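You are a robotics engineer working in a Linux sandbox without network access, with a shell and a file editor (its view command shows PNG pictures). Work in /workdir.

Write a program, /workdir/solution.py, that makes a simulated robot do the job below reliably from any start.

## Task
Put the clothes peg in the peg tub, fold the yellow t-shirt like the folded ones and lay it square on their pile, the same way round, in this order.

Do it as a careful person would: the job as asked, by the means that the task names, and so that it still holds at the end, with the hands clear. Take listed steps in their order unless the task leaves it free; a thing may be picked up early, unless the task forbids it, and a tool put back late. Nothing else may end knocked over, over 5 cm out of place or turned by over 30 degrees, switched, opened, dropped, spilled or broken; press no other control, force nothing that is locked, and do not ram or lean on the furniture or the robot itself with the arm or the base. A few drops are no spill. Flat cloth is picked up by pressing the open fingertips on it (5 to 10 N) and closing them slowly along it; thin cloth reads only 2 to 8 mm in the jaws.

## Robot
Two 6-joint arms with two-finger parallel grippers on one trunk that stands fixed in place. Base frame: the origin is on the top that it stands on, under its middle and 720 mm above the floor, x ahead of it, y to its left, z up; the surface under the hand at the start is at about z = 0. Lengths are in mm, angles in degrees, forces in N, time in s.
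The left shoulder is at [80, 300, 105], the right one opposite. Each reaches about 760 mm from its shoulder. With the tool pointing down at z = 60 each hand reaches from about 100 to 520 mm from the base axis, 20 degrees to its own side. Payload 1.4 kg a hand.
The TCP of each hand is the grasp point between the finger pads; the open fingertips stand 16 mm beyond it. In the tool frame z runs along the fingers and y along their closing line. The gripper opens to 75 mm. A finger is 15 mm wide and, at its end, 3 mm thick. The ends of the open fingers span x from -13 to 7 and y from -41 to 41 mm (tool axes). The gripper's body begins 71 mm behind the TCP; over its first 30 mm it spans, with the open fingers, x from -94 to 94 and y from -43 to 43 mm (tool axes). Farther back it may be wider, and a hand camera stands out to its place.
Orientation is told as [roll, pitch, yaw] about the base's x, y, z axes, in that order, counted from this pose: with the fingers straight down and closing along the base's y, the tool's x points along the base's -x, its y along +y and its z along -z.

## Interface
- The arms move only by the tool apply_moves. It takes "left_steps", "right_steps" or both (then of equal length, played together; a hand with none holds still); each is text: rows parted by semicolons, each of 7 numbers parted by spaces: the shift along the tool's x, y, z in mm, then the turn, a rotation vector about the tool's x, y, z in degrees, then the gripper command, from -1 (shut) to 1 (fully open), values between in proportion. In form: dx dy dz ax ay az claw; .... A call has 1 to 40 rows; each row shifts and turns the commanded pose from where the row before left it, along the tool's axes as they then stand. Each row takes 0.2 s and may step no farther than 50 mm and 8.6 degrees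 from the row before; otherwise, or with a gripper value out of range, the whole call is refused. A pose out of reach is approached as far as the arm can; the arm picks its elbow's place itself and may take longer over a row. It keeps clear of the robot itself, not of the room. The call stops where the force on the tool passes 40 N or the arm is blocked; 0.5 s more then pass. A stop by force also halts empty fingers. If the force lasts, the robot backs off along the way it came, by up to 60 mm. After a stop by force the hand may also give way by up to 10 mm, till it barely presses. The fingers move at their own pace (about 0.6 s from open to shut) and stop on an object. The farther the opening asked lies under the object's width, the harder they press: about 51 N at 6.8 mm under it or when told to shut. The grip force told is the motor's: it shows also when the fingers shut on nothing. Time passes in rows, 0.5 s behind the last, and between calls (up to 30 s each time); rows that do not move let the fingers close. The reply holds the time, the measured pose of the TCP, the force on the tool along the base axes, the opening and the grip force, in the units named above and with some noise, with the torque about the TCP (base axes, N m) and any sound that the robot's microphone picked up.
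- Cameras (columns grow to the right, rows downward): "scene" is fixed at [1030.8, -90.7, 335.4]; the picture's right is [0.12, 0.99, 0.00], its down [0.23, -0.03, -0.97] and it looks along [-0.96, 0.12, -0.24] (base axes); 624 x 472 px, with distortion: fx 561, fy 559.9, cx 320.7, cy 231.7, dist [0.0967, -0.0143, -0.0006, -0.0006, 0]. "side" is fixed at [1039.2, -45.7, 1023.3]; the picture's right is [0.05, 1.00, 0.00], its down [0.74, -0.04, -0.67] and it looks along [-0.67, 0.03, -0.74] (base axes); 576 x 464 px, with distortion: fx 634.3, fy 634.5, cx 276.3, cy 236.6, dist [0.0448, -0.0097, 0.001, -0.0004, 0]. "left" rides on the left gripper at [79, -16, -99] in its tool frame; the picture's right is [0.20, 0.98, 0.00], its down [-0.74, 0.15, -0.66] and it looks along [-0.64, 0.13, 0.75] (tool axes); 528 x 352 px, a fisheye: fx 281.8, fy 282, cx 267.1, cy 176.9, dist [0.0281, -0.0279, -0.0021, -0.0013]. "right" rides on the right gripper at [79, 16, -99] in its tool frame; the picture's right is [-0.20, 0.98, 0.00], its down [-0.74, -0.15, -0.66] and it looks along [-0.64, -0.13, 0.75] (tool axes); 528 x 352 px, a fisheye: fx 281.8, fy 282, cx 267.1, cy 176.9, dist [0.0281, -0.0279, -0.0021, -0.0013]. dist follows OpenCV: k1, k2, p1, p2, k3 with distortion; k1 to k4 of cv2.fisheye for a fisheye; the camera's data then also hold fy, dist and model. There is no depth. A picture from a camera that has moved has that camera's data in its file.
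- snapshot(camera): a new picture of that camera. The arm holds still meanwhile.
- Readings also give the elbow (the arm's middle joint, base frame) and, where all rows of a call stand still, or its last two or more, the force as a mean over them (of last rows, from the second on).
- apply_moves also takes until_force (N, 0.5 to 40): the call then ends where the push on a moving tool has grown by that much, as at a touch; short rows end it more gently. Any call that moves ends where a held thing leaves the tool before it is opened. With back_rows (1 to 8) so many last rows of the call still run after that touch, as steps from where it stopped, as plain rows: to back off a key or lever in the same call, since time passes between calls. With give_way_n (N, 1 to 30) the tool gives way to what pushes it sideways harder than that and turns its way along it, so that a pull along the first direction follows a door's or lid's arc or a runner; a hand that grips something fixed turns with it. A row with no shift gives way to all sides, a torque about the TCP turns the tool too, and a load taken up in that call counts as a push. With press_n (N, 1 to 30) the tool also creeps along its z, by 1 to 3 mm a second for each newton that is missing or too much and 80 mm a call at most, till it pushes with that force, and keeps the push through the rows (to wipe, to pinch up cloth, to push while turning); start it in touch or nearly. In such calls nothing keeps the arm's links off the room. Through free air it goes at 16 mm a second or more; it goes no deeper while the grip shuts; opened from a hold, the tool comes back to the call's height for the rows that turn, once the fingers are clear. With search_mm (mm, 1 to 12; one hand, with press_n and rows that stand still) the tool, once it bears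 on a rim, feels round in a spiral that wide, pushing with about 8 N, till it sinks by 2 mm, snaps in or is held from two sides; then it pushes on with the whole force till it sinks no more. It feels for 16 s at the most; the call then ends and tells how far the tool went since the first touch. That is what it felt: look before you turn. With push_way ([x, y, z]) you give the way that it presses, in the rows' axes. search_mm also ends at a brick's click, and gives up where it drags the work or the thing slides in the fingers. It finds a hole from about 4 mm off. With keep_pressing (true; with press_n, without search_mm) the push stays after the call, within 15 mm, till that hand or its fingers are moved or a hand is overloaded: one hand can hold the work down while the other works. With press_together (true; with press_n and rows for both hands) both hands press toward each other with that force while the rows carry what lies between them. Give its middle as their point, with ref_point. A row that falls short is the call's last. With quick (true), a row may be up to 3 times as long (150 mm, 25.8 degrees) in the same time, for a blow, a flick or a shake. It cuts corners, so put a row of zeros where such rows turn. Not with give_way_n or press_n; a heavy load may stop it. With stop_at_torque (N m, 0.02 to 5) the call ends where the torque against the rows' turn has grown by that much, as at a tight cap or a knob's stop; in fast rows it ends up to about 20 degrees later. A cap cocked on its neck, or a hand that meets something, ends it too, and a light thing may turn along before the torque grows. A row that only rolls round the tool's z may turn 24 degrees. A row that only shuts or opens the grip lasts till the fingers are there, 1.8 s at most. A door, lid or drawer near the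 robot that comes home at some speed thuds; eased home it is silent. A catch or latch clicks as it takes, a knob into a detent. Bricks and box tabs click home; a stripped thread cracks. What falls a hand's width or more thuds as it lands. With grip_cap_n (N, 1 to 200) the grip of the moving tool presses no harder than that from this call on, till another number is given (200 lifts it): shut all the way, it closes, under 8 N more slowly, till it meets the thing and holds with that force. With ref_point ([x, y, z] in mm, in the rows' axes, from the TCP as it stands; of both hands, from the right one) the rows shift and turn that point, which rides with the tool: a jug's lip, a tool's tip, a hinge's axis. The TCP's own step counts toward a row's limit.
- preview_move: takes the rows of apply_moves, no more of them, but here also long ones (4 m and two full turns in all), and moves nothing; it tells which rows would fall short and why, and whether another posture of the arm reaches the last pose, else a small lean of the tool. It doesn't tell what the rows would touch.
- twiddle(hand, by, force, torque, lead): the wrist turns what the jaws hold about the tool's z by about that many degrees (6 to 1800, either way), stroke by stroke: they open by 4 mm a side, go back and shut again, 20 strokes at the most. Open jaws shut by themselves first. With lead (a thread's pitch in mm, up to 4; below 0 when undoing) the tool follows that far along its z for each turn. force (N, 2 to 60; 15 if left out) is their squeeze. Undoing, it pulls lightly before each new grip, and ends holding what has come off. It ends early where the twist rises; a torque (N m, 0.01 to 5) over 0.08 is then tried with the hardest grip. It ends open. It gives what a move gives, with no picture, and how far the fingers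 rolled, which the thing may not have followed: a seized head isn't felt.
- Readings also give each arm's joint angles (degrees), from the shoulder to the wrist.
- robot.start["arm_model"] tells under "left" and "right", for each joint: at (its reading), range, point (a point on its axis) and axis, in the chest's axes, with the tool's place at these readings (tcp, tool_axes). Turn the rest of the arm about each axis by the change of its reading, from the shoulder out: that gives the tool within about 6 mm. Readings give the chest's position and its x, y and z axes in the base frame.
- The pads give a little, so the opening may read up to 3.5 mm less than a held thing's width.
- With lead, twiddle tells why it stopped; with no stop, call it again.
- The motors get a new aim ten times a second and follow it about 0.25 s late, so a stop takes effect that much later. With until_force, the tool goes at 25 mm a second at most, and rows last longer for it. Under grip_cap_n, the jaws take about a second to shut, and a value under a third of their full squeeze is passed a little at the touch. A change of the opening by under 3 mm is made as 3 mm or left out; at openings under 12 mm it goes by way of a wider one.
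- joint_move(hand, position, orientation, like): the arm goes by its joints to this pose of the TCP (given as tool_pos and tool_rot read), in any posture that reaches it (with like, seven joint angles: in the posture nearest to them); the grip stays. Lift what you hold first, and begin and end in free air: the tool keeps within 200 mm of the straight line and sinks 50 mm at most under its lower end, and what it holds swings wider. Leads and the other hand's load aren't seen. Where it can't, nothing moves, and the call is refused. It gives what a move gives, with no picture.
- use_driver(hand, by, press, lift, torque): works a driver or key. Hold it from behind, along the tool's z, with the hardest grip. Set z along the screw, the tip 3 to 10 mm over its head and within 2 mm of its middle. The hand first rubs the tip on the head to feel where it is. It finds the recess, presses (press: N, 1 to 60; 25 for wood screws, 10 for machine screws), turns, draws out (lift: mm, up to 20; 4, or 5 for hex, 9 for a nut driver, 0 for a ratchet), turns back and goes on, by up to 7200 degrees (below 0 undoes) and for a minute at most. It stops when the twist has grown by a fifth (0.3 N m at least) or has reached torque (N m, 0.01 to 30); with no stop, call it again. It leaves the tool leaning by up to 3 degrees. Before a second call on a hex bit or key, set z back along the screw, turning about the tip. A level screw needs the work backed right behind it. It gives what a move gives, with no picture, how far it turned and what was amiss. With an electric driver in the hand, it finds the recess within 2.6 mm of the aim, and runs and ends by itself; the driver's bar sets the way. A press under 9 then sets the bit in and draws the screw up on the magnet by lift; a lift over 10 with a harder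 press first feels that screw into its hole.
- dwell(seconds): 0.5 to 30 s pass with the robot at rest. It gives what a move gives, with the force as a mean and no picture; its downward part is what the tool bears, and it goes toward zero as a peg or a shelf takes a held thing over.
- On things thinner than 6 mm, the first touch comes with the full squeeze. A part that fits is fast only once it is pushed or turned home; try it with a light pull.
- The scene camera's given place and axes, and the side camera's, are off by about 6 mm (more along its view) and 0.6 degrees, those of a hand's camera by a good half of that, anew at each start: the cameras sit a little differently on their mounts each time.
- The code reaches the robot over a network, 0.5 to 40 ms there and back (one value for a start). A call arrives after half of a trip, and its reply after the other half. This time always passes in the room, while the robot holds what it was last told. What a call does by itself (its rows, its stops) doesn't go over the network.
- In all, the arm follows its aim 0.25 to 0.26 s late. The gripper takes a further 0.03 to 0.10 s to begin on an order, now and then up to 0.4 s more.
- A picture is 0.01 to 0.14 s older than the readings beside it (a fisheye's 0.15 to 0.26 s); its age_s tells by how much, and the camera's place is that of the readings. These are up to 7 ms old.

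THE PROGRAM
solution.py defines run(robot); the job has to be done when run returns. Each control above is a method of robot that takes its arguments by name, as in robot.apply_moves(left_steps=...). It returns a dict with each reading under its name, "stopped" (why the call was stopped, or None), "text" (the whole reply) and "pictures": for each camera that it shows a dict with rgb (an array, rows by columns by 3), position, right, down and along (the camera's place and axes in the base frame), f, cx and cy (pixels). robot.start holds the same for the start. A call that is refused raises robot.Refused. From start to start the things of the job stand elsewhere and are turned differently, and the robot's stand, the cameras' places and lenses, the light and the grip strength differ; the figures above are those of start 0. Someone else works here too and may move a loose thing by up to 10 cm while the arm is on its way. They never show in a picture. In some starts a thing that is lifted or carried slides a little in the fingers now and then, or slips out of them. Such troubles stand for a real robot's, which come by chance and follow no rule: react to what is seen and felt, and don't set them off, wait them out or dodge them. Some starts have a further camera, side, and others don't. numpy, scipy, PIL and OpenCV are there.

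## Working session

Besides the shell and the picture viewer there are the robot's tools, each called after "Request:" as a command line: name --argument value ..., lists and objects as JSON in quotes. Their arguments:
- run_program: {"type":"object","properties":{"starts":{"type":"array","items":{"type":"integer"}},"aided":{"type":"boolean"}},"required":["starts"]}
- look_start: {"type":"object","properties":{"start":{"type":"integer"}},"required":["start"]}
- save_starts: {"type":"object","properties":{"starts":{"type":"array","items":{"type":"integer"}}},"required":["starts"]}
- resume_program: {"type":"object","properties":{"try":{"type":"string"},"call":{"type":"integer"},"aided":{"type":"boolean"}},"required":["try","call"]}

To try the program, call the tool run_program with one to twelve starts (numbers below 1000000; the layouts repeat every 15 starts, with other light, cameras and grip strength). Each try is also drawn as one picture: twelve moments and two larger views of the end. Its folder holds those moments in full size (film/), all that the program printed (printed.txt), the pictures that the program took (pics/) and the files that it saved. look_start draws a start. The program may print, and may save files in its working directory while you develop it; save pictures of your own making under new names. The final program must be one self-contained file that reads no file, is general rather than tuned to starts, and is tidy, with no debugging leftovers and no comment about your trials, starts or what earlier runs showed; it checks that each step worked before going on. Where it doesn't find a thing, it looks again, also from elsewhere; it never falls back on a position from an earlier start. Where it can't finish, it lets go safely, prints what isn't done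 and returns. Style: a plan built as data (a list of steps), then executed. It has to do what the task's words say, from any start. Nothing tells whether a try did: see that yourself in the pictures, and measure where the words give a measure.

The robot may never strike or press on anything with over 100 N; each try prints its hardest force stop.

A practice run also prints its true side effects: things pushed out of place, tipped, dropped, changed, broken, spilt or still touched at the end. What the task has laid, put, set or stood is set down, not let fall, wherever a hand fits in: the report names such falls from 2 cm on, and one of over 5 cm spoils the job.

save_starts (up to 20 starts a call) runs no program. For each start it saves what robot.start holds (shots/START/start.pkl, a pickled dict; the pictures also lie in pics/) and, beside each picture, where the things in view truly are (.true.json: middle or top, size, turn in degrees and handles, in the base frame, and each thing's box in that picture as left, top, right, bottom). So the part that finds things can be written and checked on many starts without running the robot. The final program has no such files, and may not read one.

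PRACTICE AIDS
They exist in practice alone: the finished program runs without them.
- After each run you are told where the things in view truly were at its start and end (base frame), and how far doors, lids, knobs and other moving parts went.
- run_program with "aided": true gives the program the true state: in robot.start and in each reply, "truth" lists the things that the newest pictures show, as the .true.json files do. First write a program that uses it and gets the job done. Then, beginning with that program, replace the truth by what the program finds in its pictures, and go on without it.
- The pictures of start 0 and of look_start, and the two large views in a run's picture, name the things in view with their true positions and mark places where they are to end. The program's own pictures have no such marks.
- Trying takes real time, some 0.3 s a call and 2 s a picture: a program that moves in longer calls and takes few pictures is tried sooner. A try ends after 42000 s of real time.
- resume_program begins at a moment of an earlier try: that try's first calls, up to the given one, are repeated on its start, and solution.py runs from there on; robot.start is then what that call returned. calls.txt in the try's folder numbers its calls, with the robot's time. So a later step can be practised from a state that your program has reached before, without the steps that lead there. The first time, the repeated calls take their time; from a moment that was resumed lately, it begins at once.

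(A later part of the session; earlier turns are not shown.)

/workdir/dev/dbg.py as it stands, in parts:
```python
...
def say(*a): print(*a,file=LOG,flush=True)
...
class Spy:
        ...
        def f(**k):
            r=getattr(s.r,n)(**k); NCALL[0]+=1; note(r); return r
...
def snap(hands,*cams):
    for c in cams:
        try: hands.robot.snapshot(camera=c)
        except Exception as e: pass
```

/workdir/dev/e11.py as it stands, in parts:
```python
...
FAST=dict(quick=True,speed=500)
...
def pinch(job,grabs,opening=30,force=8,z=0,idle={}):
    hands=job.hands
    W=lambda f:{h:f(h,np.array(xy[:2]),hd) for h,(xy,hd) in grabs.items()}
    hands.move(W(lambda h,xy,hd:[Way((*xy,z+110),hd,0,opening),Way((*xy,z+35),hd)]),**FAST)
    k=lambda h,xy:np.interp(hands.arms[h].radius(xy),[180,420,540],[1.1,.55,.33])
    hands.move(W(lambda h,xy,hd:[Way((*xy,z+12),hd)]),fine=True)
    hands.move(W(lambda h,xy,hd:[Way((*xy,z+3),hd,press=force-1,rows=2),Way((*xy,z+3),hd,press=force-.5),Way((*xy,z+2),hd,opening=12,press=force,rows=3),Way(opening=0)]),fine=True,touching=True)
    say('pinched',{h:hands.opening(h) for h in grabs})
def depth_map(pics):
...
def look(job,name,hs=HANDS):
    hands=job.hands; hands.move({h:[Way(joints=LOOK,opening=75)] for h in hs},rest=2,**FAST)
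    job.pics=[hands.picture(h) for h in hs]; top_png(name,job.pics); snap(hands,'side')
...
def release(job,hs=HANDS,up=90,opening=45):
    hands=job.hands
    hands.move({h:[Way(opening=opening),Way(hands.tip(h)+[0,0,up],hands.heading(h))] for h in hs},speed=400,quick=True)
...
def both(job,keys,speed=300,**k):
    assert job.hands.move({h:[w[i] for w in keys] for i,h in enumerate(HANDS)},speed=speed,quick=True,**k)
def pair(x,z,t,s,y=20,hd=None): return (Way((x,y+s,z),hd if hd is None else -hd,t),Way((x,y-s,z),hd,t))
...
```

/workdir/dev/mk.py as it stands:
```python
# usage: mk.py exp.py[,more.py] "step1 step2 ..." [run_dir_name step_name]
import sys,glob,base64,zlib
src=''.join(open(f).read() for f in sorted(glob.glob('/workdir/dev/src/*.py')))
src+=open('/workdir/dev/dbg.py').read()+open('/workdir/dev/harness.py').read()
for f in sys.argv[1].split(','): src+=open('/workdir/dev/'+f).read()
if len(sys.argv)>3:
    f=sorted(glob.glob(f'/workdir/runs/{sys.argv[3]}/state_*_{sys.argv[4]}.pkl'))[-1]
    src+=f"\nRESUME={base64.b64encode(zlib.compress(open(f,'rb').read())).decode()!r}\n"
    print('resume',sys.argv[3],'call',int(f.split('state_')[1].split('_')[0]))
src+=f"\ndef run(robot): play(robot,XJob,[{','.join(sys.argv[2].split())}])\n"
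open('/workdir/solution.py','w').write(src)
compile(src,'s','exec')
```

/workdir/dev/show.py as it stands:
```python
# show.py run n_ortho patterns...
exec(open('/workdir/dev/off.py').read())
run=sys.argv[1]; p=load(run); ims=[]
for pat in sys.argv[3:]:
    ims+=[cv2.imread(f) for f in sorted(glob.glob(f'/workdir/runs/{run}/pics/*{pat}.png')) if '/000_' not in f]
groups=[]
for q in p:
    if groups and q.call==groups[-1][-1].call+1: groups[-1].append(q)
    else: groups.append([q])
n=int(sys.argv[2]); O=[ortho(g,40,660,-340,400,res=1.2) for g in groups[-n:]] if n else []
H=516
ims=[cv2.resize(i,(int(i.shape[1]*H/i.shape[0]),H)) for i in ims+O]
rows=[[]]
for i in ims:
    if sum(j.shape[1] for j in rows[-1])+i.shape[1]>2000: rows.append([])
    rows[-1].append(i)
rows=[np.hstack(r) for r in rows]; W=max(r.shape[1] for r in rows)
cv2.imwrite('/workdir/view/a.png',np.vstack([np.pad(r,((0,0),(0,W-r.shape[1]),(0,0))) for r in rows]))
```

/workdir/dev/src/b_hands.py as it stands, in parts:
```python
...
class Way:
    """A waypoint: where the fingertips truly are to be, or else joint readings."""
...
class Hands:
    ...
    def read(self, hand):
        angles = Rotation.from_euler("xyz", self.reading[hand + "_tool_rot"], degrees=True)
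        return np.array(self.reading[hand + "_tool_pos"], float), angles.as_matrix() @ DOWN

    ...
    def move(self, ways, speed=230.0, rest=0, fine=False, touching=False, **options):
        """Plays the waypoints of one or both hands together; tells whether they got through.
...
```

Request:
resume_program --try "019_start12" --call 82 --aided true

```text
start 12: the program ran to its end; ended at 119 s after 8 calls; force stops 0; side effects: st tee is still touched; picture: runs/020_start12/film.png
truly, at the start (base frame, mm): clothes peg middle [420.0, -144.0, 9.0], turned -140.0 degrees; tub top [239.0, -137.0, 4.0], turned 77.0 degrees; yellow t-shirt middle [257.0, 174.0, 26.0], its own corners (two of the hem, then the upper outer ends) [[303.0, 212.0, 6.0], [292.0, 160.0, 2.0], [238.0, 203.0, 1.0], [302.0, 35.0, 7.0]], the middle of its top edge [230.0, 126.0, 2.0], 20% lying open; peg tub middle [239.0, -137.0, 25.0], turned 77.0 degrees; price sign middle [363.0, -535.0, 48.0], turned 90.0 degrees; coin plate middle [415.0, -535.0, 38.0], turned 90.0 degrees; parts block middle [383.0, -535.0, 24.0], turned 90.0 degrees; centre rod middle [310.0, -535.0, 70.0], turned 90.0 degrees; chute plate middle [475.0, -535.0, 35.0], turned 90.0 degrees; dosing wheel middle [213.0, -535.0, 21.0], turned 90.0 degrees; folded yellow t-shirt middle [204.0, 546.0, 31.0], turned 112.0 degrees; folded yellow t-shirt middle [208.0, 552.0, 52.0], turned 111.0 degrees; folded yellow t-shirt middle [207.0, 551.0, 10.0], turned 109.0 degrees; coin box middle [392.0, -661.0, 51.0], turned 105.0 degrees; domed lid middle [248.0, -665.0, 24.0], turned 90.0 degrees
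truly, at the end (base frame, mm): clothes peg middle [264.0, -296.0, 13.0], turned -105.0 degrees; tub top [263.0, -304.0, 4.0], turned 75.0 degrees; yellow t-shirt middle [430.0, 40.0, 371.0], its own corners (two of the hem, then the upper outer ends) [[436.0, -175.0, 311.0], [411.0, -162.0, 460.0], [395.0, 152.0, 436.0], [476.0, 58.0, 165.0]], the middle of its top edge [465.0, 214.0, 389.0], 17% lying open
truly, parts that move: window handle turns from 0 (shut) to 90 (open) degrees: 0 at the start, 0 to 0 on the way, 0 at the end
```

```bash
cd /workdir; cat runs/020_start12/log.txt | cut -c1-330; python3 dev/show.py 020_start12 0 scene side
```

```text
== side12
[83 139s 106+1.9] pinch  |l [349,79,31]e[9,17,-4] h-54 t1 lv0.6 F[2,0,2] op30.0/0 T [[475,-98,2],[478,-211,61],[288,-46,1],[536,108,-41]] [420,159,6]
[84 146s 107+0.8] pinch  |l [342,60,14]e[2,-2,2] h-55 t0 lv0.1 F[0,0,1] op30.0/0 T [[475,-98,2],[478,-211,61],[288,-46,1],[536,108,-41]] [420,159,6]
[85 229s 114+7.5] pinch  |l [335,60,1]e[-5,-2,-1] h-55 t1 lv-0.2 F[0,1,6] op2.7/9 T [[475,-98,2],[478,-211,61],[285,-35,1],[536,108,-41]] [418,154,7]
pinched {'left': 2.7}
[86 256s 117+3.1] both  |l [426,218,509]e[6,-2,-11] h-13 t89 lv0.7 F[0,-2,1] op2.7/10 |r [423,-159,515]e[3,1,-5] h21 t89 lv-0.5 F[4,1,8] op2.1/57 T [[463,-165,306],[417,-154,452],[410,144,430],[506,68,155]] [460,222,385]
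[87 261s 118+0.7] both  |l [425,224,511]e[5,-6,-9] h-12 t89 lv0.6 F[1,-3,0] op2.7/9 |r [422,-165,517]e[2,5,-3] h21 t89 lv-0.5 F[1,3,1] op2.1/57 T [[448,-170,309],[414,-157,456],[406,149,432],[492,62,161]] [465,220,388]
half span 200 194.61799542765885
[88 267s 119+0.7] both  |l [423,230,511]e[3,-12,-9] h-12 t89 lv0.7 F[2,-4,4] op3.0/11 |r [420,-172,518]e[0,10,-2] h20 t90 lv-0.1 F[1,6,6] op2.1/57 T [[436,-174,310],[411,-162,460],[393,153,435],[476,57,165]] [464,215,389]
half span 212 200.84429993024565
```

View /workdir/view/a.png

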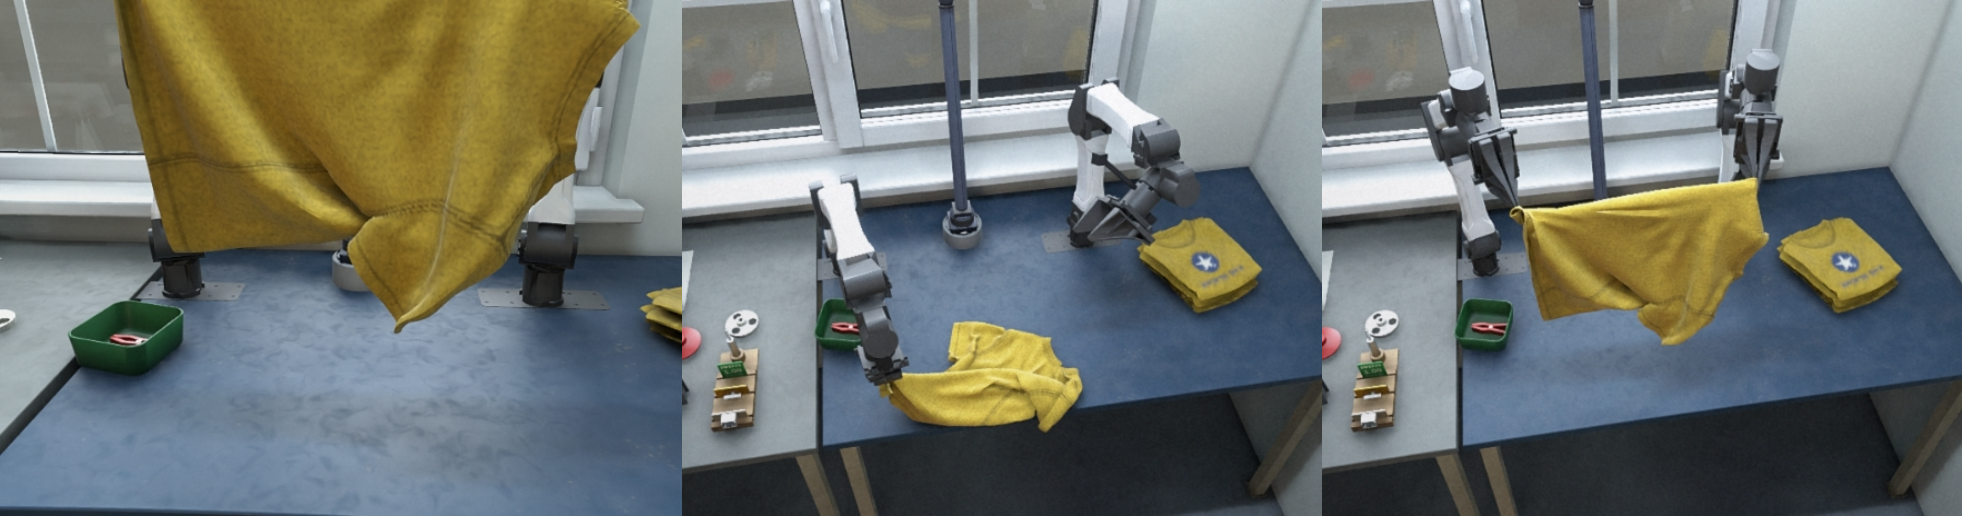

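```bash
cd /workdir; cat >> dev/e11.py <<'E'
def lay_flap(job):
    hands=job.hands; s=197; y=20
    both(job,[pair(555,470,80,s,y)],rest=4,speed=150)
    both(job,[pair(555,390,60,s,y),pair(495,335,50,s,y),pair(380,220,25,s,y),pair(280,120,5,s,y),pair(215,60,0,s,y)],speed=180); snap(hands,'side')
    both(job,[(Way((245,y+s-3,45),-10),Way((245,y-s+3,62),10)),(Way((270,y+s-5,14),-10),Way((290,y-s+5,14),10))],speed=120); snap(hands,'side')
    release(job); look(job,'laid')
E
python3 dev/mk.py e11.py "lay_flap" 020_start12 side12
```

```text
resume 020_start12 call 90
```

Request:
resume_program --try "020_start12" --call 90 --aided true

```text
start 12: the program ran to its end; ended at 135 s after 10 calls; force stops 0; side effects: none; picture: runs/021_start12/film.png
truly, at the start (base frame, mm): clothes peg middle [420.0, -144.0, 9.0], turned -140.0 degrees; tub top [239.0, -137.0, 4.0], turned 77.0 degrees; yellow t-shirt middle [257.0, 174.0, 26.0], its own corners (two of the hem, then the upper outer ends) [[303.0, 212.0, 6.0], [292.0, 160.0, 2.0], [238.0, 203.0, 1.0], [302.0, 35.0, 7.0]], the middle of its top edge [230.0, 126.0, 2.0], 20% lying open; peg tub middle [239.0, -137.0, 25.0], turned 77.0 degrees; price sign middle [363.0, -535.0, 48.0], turned 90.0 degrees; coin plate middle [415.0, -535.0, 38.0], turned 90.0 degrees; parts block middle [383.0, -535.0, 24.0], turned 90.0 degrees; centre rod middle [310.0, -535.0, 70.0], turned 90.0 degrees; chute plate middle [475.0, -535.0, 35.0], turned 90.0 degrees; dosing wheel middle [213.0, -535.0, 21.0], turned 90.0 degrees; folded yellow t-shirt middle [204.0, 546.0, 31.0], turned 112.0 degrees; folded yellow t-shirt middle [208.0, 552.0, 52.0], turned 111.0 degrees; folded yellow t-shirt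 middle [207.0, 551.0, 10.0], turned 109.0 degrees; coin box middle [392.0, -661.0, 51.0], turned 105.0 degrees; domed lid middle [248.0, -665.0, 24.0], turned 90.0 degrees
truly, at the end (base frame, mm): clothes peg middle [264.0, -296.0, 13.0], turned -105.0 degrees; tub top [263.0, -304.0, 4.0], turned 75.0 degrees; yellow t-shirt middle [339.0, 28.0, 10.0], its own corners (two of the hem, then the upper outer ends) [[384.0, -185.0, 11.0], [236.0, -175.0, 24.0], [210.0, 122.0, 17.0], [563.0, 51.0, -2.0]], the middle of its top edge [338.0, 216.0, 4.0], 58% lying open; peg tub middle [263.0, -304.0, 25.0], turned 75.0 degrees; centre rod middle [310.0, -535.0, 70.0], turned 90.0 degrees; price sign middle [363.0, -535.0, 48.0], turned 90.0 degrees
```

```bash
cd /workdir; cat runs/021_start12/log.txt | cut -c1-330; python3 dev/show.py 021_start12 1 side left right
```

```text
== lay_flap
[91 169s 121+2.3] both  |l [555,210,466]e[0,-7,-4] h-11 t80 lv0.4 F[-1,-1,-3] op2.7/9 |r [554,-175,473]e[-1,2,3] h15 t80 lv-0.2 F[1,2,2] op2.1/57 T [[573,-188,262],[541,-175,411],[526,136,388],[613,44,113]] [591,203,340]
[92 206s 125+4.2] both  |l [220,215,59]e[5,-2,-1] h-27 t2 lv-1.4 F[3,-3,1] op2.7/10 |r [222,-176,58]e[7,1,-2] h37 t2 lv0.5 F[5,4,1] op2.1/57 T [[386,-185,13],[226,-193,13],[189,133,5],[563,51,-2]] [334,215,5]
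[94 224s 127+1.6] both  |l [273,213,16]e[3,1,2] h-9 t1 lv-0.8 F[-4,-1,0] op2.7/9 |r [289,-177,14]e[-1,-5,0] h9 t0 lv0.1 F[-4,1,1] op2.1/57 T [[385,-185,12],[243,-184,15],[218,122,22],[563,51,-2]] [339,216,4]
[96 276s 133+5.9] release  |l [278,216,104]e[5,3,-2] h-8 t1 lv0.6 F[-4,2,-4] op45.3/0 |r [290,-184,101]e[0,-7,-3] h8 t1 lv-1.0 F[-4,-1,-3] op44.7/0 T [[384,-185,11],[236,-175,24],[210,122,17],[563,51,-2]] [338,216,4]
[97 279s 135+2.0] look  |l [343,201,323] h98 t59 lv-32.2 F[0,-1,0] op75.0/0 |r [339,-186,340] h-93 t63 lv40.1 F[0,1,-2] op74.7/0 T [[384,-185,11],[236,-175,24],[210,122,17],[563,51,-2]] [338,216,4]
```

View /workdir/view/a.png

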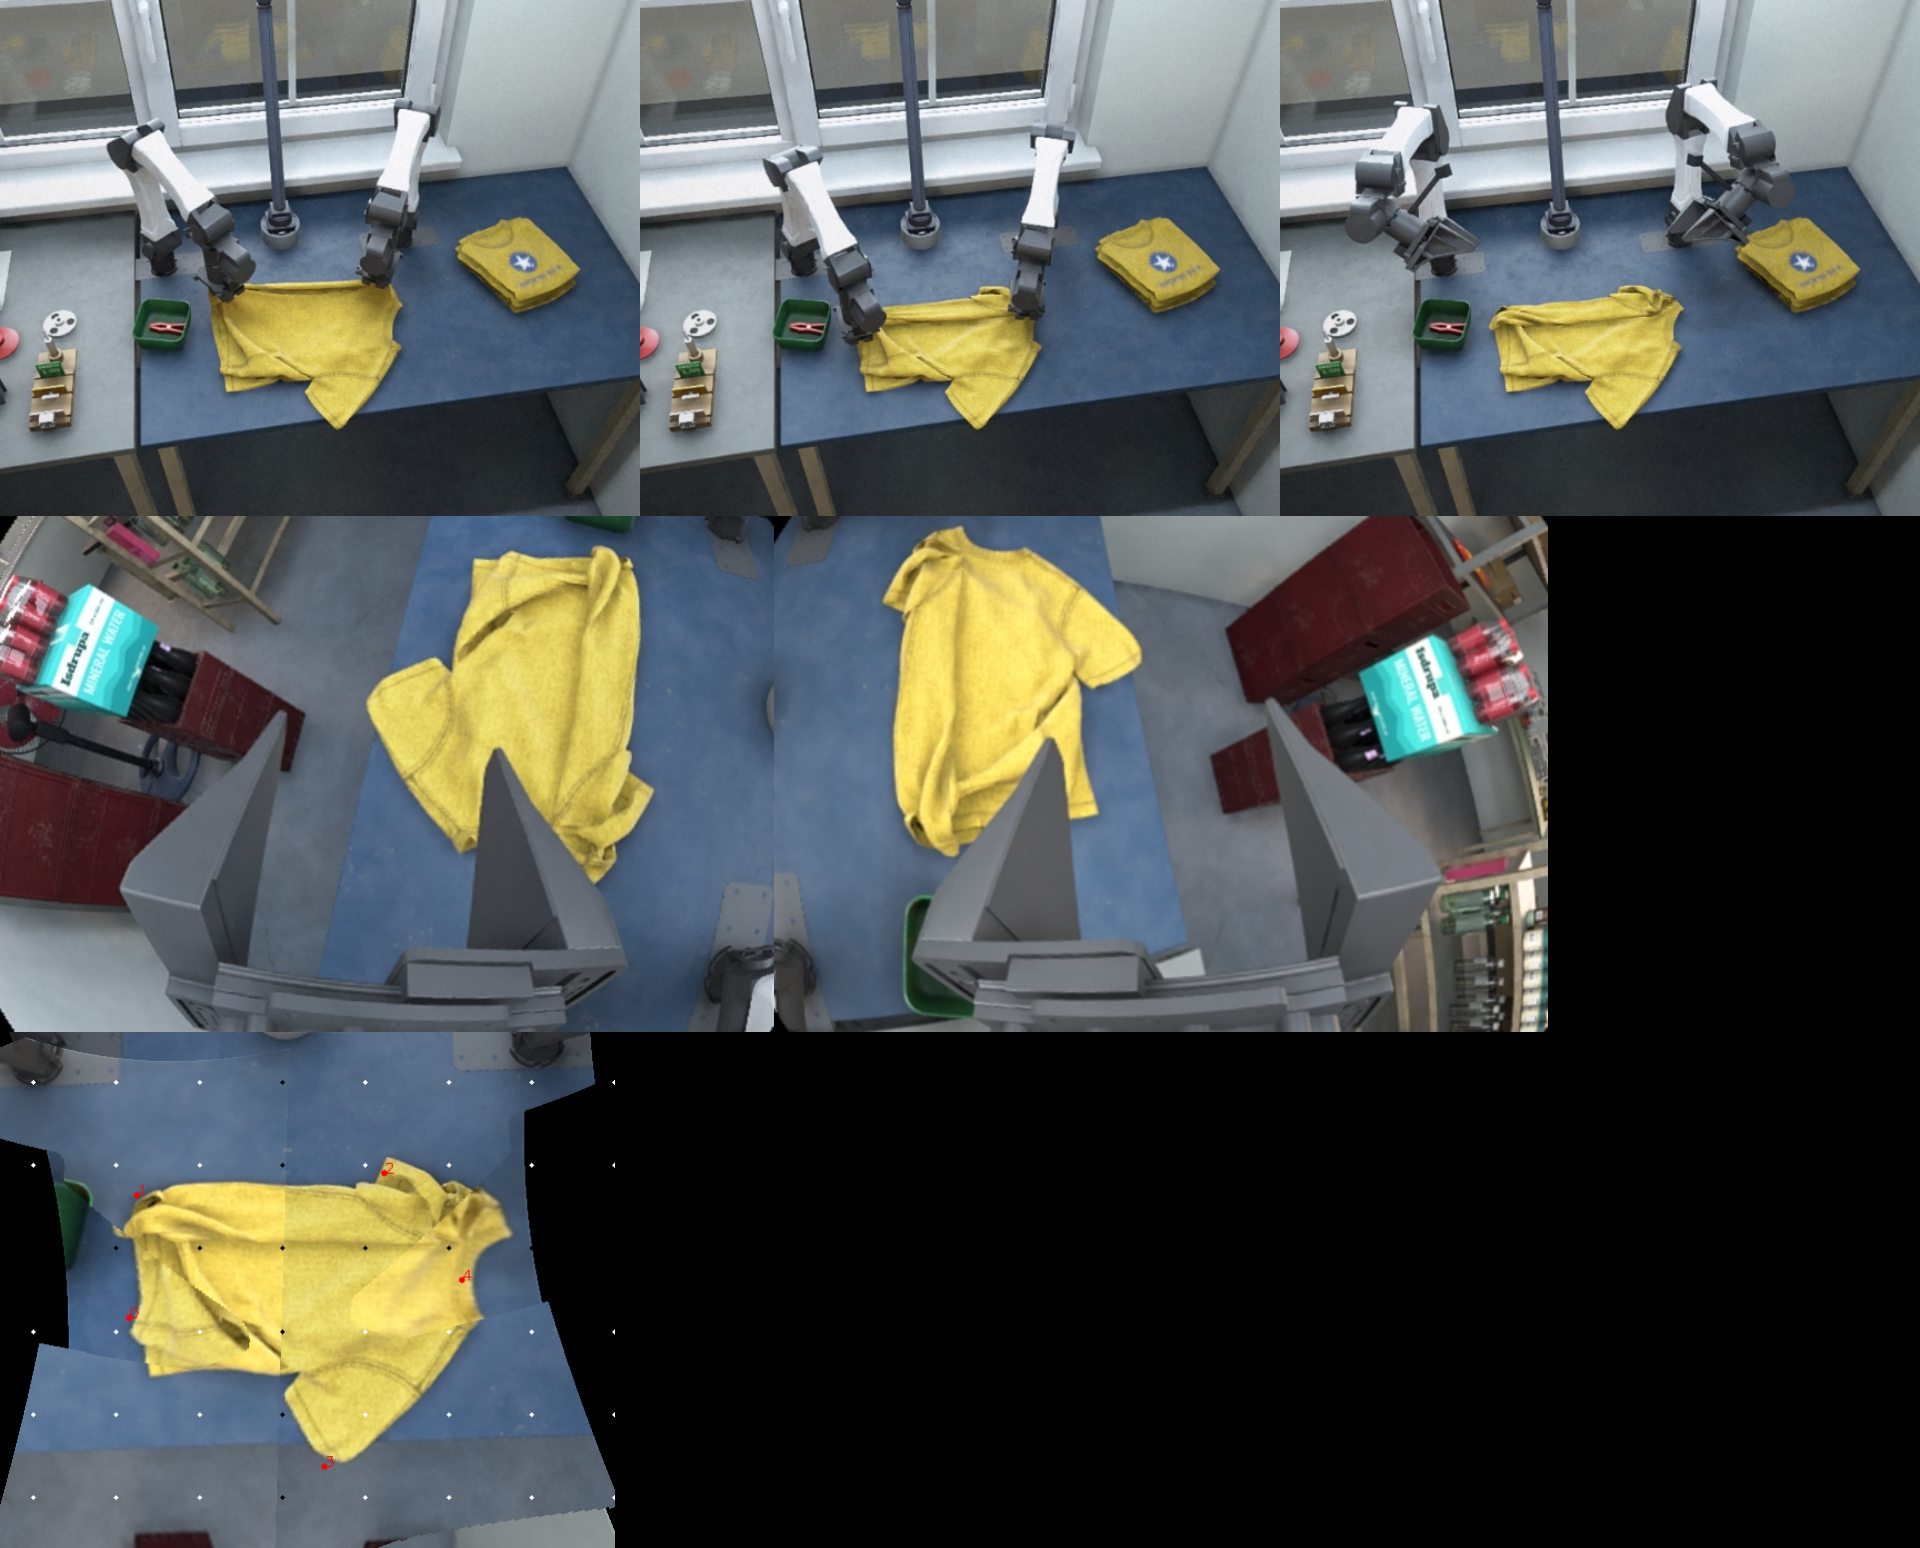

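```bash
cd /workdir; python3 - <<'E'
s=open('dev/e11.py').read()
a=s.index("    hands.move(W(lambda h,xy,hd:[Way((*xy,z+3),hd,press"); b=s.index("    say('pinched'")
s=s[:a]+'''    hands.move(W(lambda h,xy,hd:[Way((*xy,z+2),hd,press=force,rows=2),Way(),Way(opening=0)]),fine=True,touching=True)
'''+s[b:]
s+='''
def tpair(x,z,t,s,y,d,dx=0): return (Way((x+dx,y+s,z+d),None,t+(5 if z>300 else 0)),Way((x,y-s,z),None,t))
def tip12(job):
    hands=job.hands
    pinch(job,{'left':((309,-26),-42)})
    both(job,[(Way((300,60,180),-45,0),Way((440,-180,150),None,15)),(Way((380,140,400),None,50),Way((400,-160,310),None,40)),tpair(420,420,65,152,0,102)],speed=250,rest=3)
    snap(hands,'side','scene')
def lay_tip(job):
    hands=job.hands; s=150; y=-20; d=102
    both(job,[tpair(555,420,65,s,y,d)],rest=4,speed=150)
    both(job,[tpair(555,390,60,s,y,d),tpair(495,335,50,s,y,d),tpair(380,220,25,s,y,d),tpair(280,120,5,s,y,d),tpair(215,60,0,s,y,d)],speed=180); snap(hands,'side')
    both(job,[(Way((310,y+s,125),None),Way((255,y-s+3,50),None)),(Way((365,y+s-2,20),None),Way((280,y-s+5,14),None))],speed=120); snap(hands,'side')
    release(job); look(job,'laid')
'''
open('dev/e11.py','w').write(s)
E
python3 dev/mk.py e11.py "tip12 lay_tip" 019_start12 lay_away
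```

```text
resume 019_start12 call 82
```

Request:
resume_program --try "019_start12" --call 82 --aided true

```text
start 12: the program ran to its end; ended at 130 s after 16 calls; force stops 0; side effects: none; picture: runs/022_start12/film.png
truly, at the start (base frame, mm): clothes peg middle [420.0, -144.0, 9.0], turned -140.0 degrees; tub top [239.0, -137.0, 4.0], turned 77.0 degrees; yellow t-shirt middle [257.0, 174.0, 26.0], its own corners (two of the hem, then the upper outer ends) [[303.0, 212.0, 6.0], [292.0, 160.0, 2.0], [238.0, 203.0, 1.0], [302.0, 35.0, 7.0]], the middle of its top edge [230.0, 126.0, 2.0], 20% lying open; peg tub middle [239.0, -137.0, 25.0], turned 77.0 degrees; price sign middle [363.0, -535.0, 48.0], turned 90.0 degrees; coin plate middle [415.0, -535.0, 38.0], turned 90.0 degrees; parts block middle [383.0, -535.0, 24.0], turned 90.0 degrees; centre rod middle [310.0, -535.0, 70.0], turned 90.0 degrees; chute plate middle [475.0, -535.0, 35.0], turned 90.0 degrees; dosing wheel middle [213.0, -535.0, 21.0], turned 90.0 degrees; folded yellow t-shirt middle [204.0, 546.0, 31.0], turned 112.0 degrees; folded yellow t-shirt middle [208.0, 552.0, 52.0], turned 111.0 degrees; folded yellow t-shirt middle [207.0, 551.0, 10.0], turned 109.0 degrees; coin box middle [392.0, -661.0, 51.0], turned 105.0 degrees; domed lid middle [248.0, -665.0, 24.0], turned 90.0 degrees
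truly, at the end (base frame, mm): clothes peg middle [264.0, -296.0, 13.0], turned -105.0 degrees; tub top [263.0, -304.0, 4.0], turned 75.0 degrees; yellow t-shirt middle [363.0, -11.0, 12.0], its own corners (two of the hem, then the upper outer ends) [[389.0, -200.0, 10.0], [221.0, -160.0, 6.0], [361.0, 101.0, 14.0], [561.0, -16.0, -60.0]], the middle of its top edge [388.0, 136.0, 10.0], 49% lying open; peg tub middle [263.0, -304.0, 25.0], turned 75.0 degrees; centre rod middle [310.0, -535.0, 70.0], turned 90.0 degrees; price sign middle [363.0, -535.0, 48.0], turned 90.0 degrees
```

```bash
cd /workdir; cat runs/022_start12/log.txt | cut -c1-330; rm runs/022_start12/pics/083_*; python3 dev/show.py 022_start12 1 scene side right
```

```text
== tip12
[83 17s 106+1.9] pinch  |l [321,-9,29]e[12,17,-6] h-41 t1 lv0.6 F[3,-3,2] op30.0/0 T [[475,-98,2],[478,-211,61],[288,-46,1],[536,108,-41]] [420,159,6]
[84 22s 107+0.8] pinch  |l [309,-27,15]e[0,-1,3] h-42 t0 lv0.2 F[-5,6,-1] op30.0/0 T [[475,-98,2],[478,-211,61],[288,-46,1],[536,108,-41]] [420,159,6]
[85 90s 113+6.1] pinch  |l [305,-28,1]e[-4,-2,-1] h-42 t0 lv-0.1 F[2,-1,8] op2.4/10 T [[473,-99,2],[477,-211,61],[294,-37,0],[536,108,-41]] [420,158,6]
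pinched {'left': 2.4}
[86 127s 117+3.8] both  |l [420,154,515]e[0,2,-7] h-22 t81 lv0.7 F[0,0,-3] op2.4/9 |r [422,-158,416]e[2,-6,-4] h22 t64 lv-0.7 F[-1,-1,-3] op2.1/57 T [[394,-147,205],[403,-157,349],[418,118,497],[465,61,35]] [432,159,278]
== lay_tip
[89 151s 119+2.3] both  |l [557,132,513]e[2,2,-9] h-18 t93 lv0.7 F[-1,1,-3] op2.4/9 |r [554,-176,415]e[-1,-6,-5] h14 t70 lv-0.9 F[-2,1,-1] op2.1/57 T [[533,-173,203],[537,-179,348],[553,92,495],[591,38,32]] [579,128,276]
[90 186s 123+3.9] both  |l [223,133,160]e[8,3,-2] h-46 t6 lv0.5 F[1,-1,1] op2.4/9 |r [219,-179,57]e[4,-9,-3] h39 t1 lv-0.8 F[6,2,2] op2.1/56 T [[389,-200,9],[218,-169,11],[214,116,145],[560,-16,-60]] [387,134,10]
[92 213s 126+2.6] both  |l [369,134,22]e[4,6,2] h-29 t1 lv0.6 F[3,-2,1] op2.4/9 |r [282,-173,14]e[2,-8,0] h31 t1 lv-0.9 F[2,3,2] op2.1/57 T [[390,-200,10],[227,-166,12],[363,106,16],[561,-16,-60]] [388,135,10]
[94 229s 127+1.5] release  |l [373,142,108]e[4,8,-4] h-28 t1 lv0.5 F[-6,4,-4] op45.0/0 |r [282,-182,97]e[0,-10,-7] h30 t1 lv-0.8 F[-1,0,-4] op45.6/0 T [[389,-200,10],[221,-160,6],[361,101,14],[561,-16,-60]] [388,136,10]
[95 237s 129+2.2] look  |l [341,199,325] h99 t59 lv-32.2 F[2,1,1] op75.0/0 |r [339,-187,339] h-94 t64 lv40.5 F[0,2,-1] op75.0/0 T [[389,-200,10],[221,-160,6],[361,101,14],[561,-16,-60]] [388,136,10]rm: cannot remove 'runs/022_start12/pics/083_*': No such file or directory
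```

View /workdir/view/a.png

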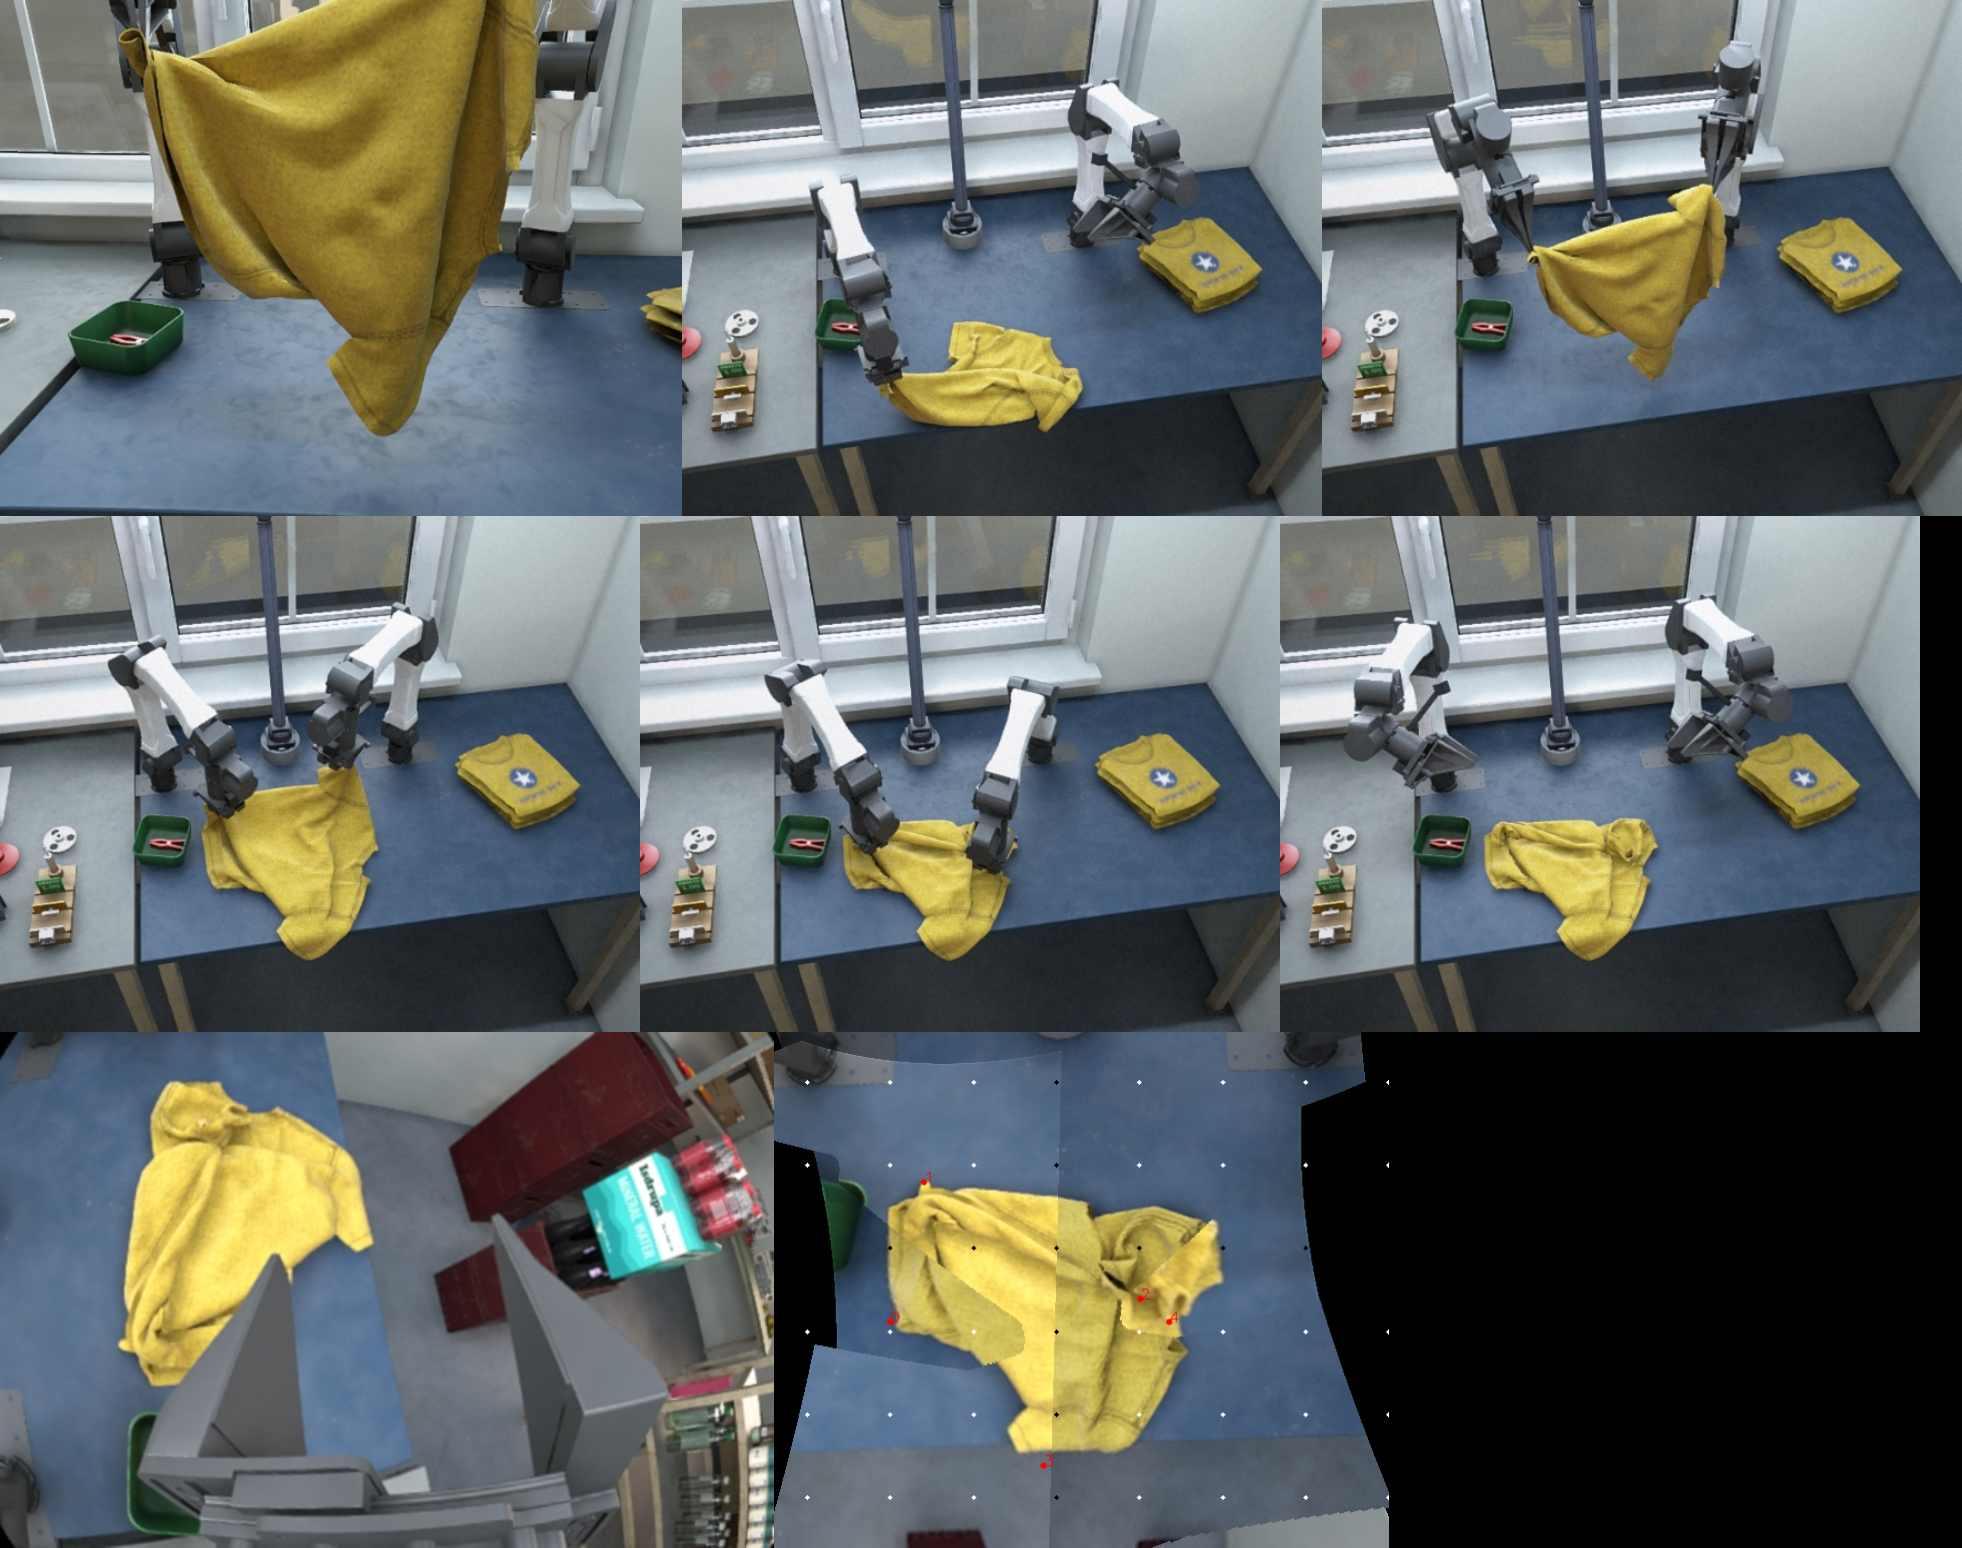

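```bash
cd /workdir; cat >> dev/e11.py <<'E'
def pinch2(job,grabs,opening=30,force=8,z=0,n=2,**opt):
    hands=job.hands
    W=lambda f:{h:f(h,np.array(xy[:2]),hd) for h,(xy,hd) in grabs.items()}
    hands.move(W(lambda h,xy,hd:[Way((*xy,z+110),hd,0,opening),Way((*xy,z+35),hd)]),rest=1,**FAST)
    hands.move(W(lambda h,xy,hd:[Way((*xy,z+12),hd)]),fine=True)
    hands.move(W(lambda h,xy,hd:[Way((*xy,z+3),hd,press=force-1,rows=2),Way((*xy,z+1),hd,press=force,opening=0)]),fine=True,touching=True,**opt)
    for i in range(n): hands.move(W(lambda h,xy,hd:[Way((*xy,z+1+(i+1)%2),hd,press=force)]),fine=True,touching=True)
def sleeves(job):
    hands=job.hands; h='left'
    pinch2(job,{h:((515,75),-50)})
    hands.move({h:[Way((490,75,50),-60),Way((440,75,75),-70),Way((390,75,55),-70),Way((360,75,18),-70)]},speed=150); release(job,[h])
    pinch2(job,{h:((218,150),-90)},z=5)
    hands.move({h:[Way((235,145,50),-90),Way((300,130,25),-90)]},speed=150); release(job,[h]); look(job,'strip')
def half(job):
    hands=job.hands
    pinch2(job,{'left':((420,-135),-10),'right':((250,-150),0)},opening=40,z=3)
    P=lambda y,z,t:(Way((420,y+15,z),-10),Way((250,y,z),25*t,t*25))
    both(job,[P(-120,60,0),P(-10,140,.7),P(80,110,1.3),P(165,30,1.6)],speed=150); snap(hands,'side')
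    release(job); look(job,'half')
E
python3 dev/mk.py e11.py "sleeves half" 021_start12 lay_flap
```

```text
resume 021_start12 call 100
```

Request:
resume_program --try "021_start12" --call 100 --aided true

```text
start 12: the program ran to its end; ended at 167 s after 31 calls; force stops 0; side effects: none; picture: runs/023_start12/film.png
truly, at the start (base frame, mm): clothes peg middle [420.0, -144.0, 9.0], turned -140.0 degrees; tub top [239.0, -137.0, 4.0], turned 77.0 degrees; yellow t-shirt middle [257.0, 174.0, 26.0], its own corners (two of the hem, then the upper outer ends) [[303.0, 212.0, 6.0], [292.0, 160.0, 2.0], [238.0, 203.0, 1.0], [302.0, 35.0, 7.0]], the middle of its top edge [230.0, 126.0, 2.0], 20% lying open; peg tub middle [239.0, -137.0, 25.0], turned 77.0 degrees; price sign middle [363.0, -535.0, 48.0], turned 90.0 degrees; coin plate middle [415.0, -535.0, 38.0], turned 90.0 degrees; parts block middle [383.0, -535.0, 24.0], turned 90.0 degrees; centre rod middle [310.0, -535.0, 70.0], turned 90.0 degrees; chute plate middle [475.0, -535.0, 35.0], turned 90.0 degrees; dosing wheel middle [213.0, -535.0, 21.0], turned 90.0 degrees; folded yellow t-shirt middle [204.0, 546.0, 31.0], turned 112.0 degrees; folded yellow t-shirt middle [208.0, 552.0, 52.0], turned 111.0 degrees; folded yellow t-shirt middle [207.0, 551.0, 10.0], turned 109.0 degrees; coin box middle [392.0, -661.0, 51.0], turned 105.0 degrees; domed lid middle [248.0, -665.0, 24.0], turned 90.0 degrees
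truly, at the end (base frame, mm): clothes peg middle [264.0, -296.0, 13.0], turned -105.0 degrees; tub top [263.0, -304.0, 4.0], turned 75.0 degrees; yellow t-shirt middle [333.0, 30.0, 13.0], its own corners (two of the hem, then the upper outer ends) [[384.0, -185.0, 11.0], [237.0, -174.0, 25.0], [280.0, 104.0, 30.0], [412.0, 26.0, 43.0]], the middle of its top edge [342.0, 218.0, 2.0], 47% lying open; peg tub middle [263.0, -304.0, 25.0], turned 75.0 degrees; centre rod middle [310.0, -535.0, 70.0], turned 90.0 degrees; dosing wheel middle [213.0, -535.0, 21.0], turned 90.0 degrees; price sign middle [363.0, -535.0, 48.0], turned 90.0 degrees; parts block middle [383.0, -535.0, 24.0], turned 90.0 degrees; coin plate middle [415.0, -535.0, 38.0], turned 90.0 degrees; chute plate middle [475.0, -535.0, 35.0], turned 90.0 degrees
```

```bash
cd /workdir; cat runs/023_start12/log.txt | sed 's/ T \[.*//' | cut -c1-330; python3 dev/show.py 023_start12 2 side
```

```text
== sleeves
[101 117s 137+2.2] pinch2  |l [529,82,40]e[14,7,5] h-49 t13 lv1.5 F[-5,4,-1] op30.0/0
[102 126s 138+1.1] pinch2  |l [508,81,10]e[-7,6,-2] h-50 t8 lv-0.5 F[-12,7,-1] op30.0/0
[103 141s 140+1.7] pinch2  |l [510,78,1]e[-5,3,0] h-50 t9 lv-0.4 F[0,0,7] op2.7/11
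[104 147s 141+0.7] pinch2  |l [510,78,1]e[-5,3,-1] h-50 t9 lv-0.4 F[1,1,8] op2.7/12
[105 154s 142+0.7] pinch2  |l [510,78,1]e[-5,3,0] h-50 t9 lv-0.4 F[3,-1,10] op2.7/11
[106 177s 144+2.4] sleeves  |l [363,83,18]e[3,8,0] h-69 t1 lv0.2 F[6,-5,0] op2.7/10
[107 190s 145+1.4] release  |l [366,89,107]e[3,6,-1] h-68 t1 lv0.5 F[-7,5,-4] op44.4/0
[108 194s 147+1.3] pinch2  |l [220,158,40]e[2,8,0] h-89 t1 lv-0.1 F[0,0,0] op29.4/0
[109 198s 147+0.7] pinch2  |l [220,149,18]e[2,-1,1] h-90 t0 lv0.4 F[4,-4,2] op29.4/0
[110 215s 149+1.7] pinch2  |l [216,148,3]e[-2,-2,-3] h-90 t1 lv-0.7 F[0,0,6] op2.4/21
[111 225s 150+0.7] pinch2  |l [215,148,3]e[-3,-2,-4] h-90 t1 lv-0.7 F[0,1,3] op2.4/20
[112 234s 151+0.8] pinch2  |l [216,149,3]e[-2,-1,-3] h-90 t1 lv-0.6 F[1,-4,5] op2.4/21
[113 249s 152+1.5] sleeves  |l [299,134,25]e[-1,4,0] h-89 t1 lv-0.0 F[-5,3,0] op2.4/20
[114 259s 153+1.3] release  |l [301,136,112]e[1,2,-3] h-89 t1 lv0.0 F[-2,2,-4] op44.7/0
[115 263s 156+2.6] look  |l [341,202,322] h98 t59 lv-32.1 F[2,1,1] op74.7/0 |r [340,-185,342] h-94 t63 lv40.3 F[-1,1,-2] op74.7/0
== half
[121 269s 159+3.2] pinch2 stopped in row 1 (left hand): the arm was blocked (arm near the other arm); the commanded pose is now the measured one left hand out of reach, approached as far as the arm can: row 1 (row 1: the arm would meet the other arm; short by 50.0 mm and 6.0 degrees) right hand out of reach, approached as far as
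[123 270s 161+1.4] pinch2 stopped in row 1 (left hand): the arm was blocked (arm near the other arm); the commanded pose is now the measured one left hand out of reach, approached as far as the arm can: row 1 (row 1: the arm would meet the other arm; short by 34.0 mm and 3.0 degrees) right hand out of reach, approached as far as
[127 272s 164+3.5] pinch2  left hand out of reach, approached as far as the arm can: row 1 (row 1: the arm would meet the other arm; short by 40.0 mm and 4.0 degrees) right hand out of reach, approached as far as the arm can: row 1 (row 1: the arm would meet the other arm; short by 25.0 mm and 2.0 degrees) stops so far: 2 |l [41
[129 273s 166+1.6] pinch2 stopped in row 1 (left hand): the arm was blocked (forearm on the other arm); the commanded pose is now the measured one left hand out of reach, approached as far as the arm can: row 1 (row 1: the arm would meet the other arm; short by 40.0 mm and 4.0 degrees) right hand out of reach, approached as far 
[130 274s 166+0.7] pinch2 stopped in row 1 (left hand): the arm was blocked (arm near the other arm); the commanded pose is now the measured one left hand out of reach, approached as far as the arm can: row 1 (row 1: the arm would meet the other arm; short by 37.0 mm and 4.0 degrees) right hand out of reach, approached as far as
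[131 275s 167+0.7] both stopped in row 1 (left hand): the arm was blocked (arm near the other arm); the commanded pose is now the measured one left hand out of reach, approached as far as the arm can: row 1 (row 1: the arm would meet the other arm; short by 14.0 mm and 3.0 degrees) right hand out of reach, approached as far as t
Traceback (most recent call last):
  File "solution.py", line 675, in play
    say('==',f.__name__); f(job); save_state(job,f.__name__)
                          ~^^^^^
  File "solution.py", line 832, in half
    both(job,[P(-120,60,0),P(-10,140,.7),P(80,110,1.3),P(165,30,1.6)],speed=150); snap(hands,'side')
    ~~~~^^^^^^^^^^^^^^^^^^^^^^^^^^^^^^^^^^^^^^^^^^^^^^^^^^^^^^^^^^^^^^^^^^^^^^^^
  File "solution.py", line 764, in both
    assert job.hands.move({h:[w[i] for w in keys] for i,h in enumerate(HANDS)},speed=speed,quick=True,**k)
           ~~~~~~~~~~~~~~^^^^^^^^^^^^^^^^^^^^^^^^^^^^^^^^^^^^^^^^^^^^^^^^^^^^^^^^^^^^^^^^^^^^^^^^^^^^^^^^^
AssertionError
```

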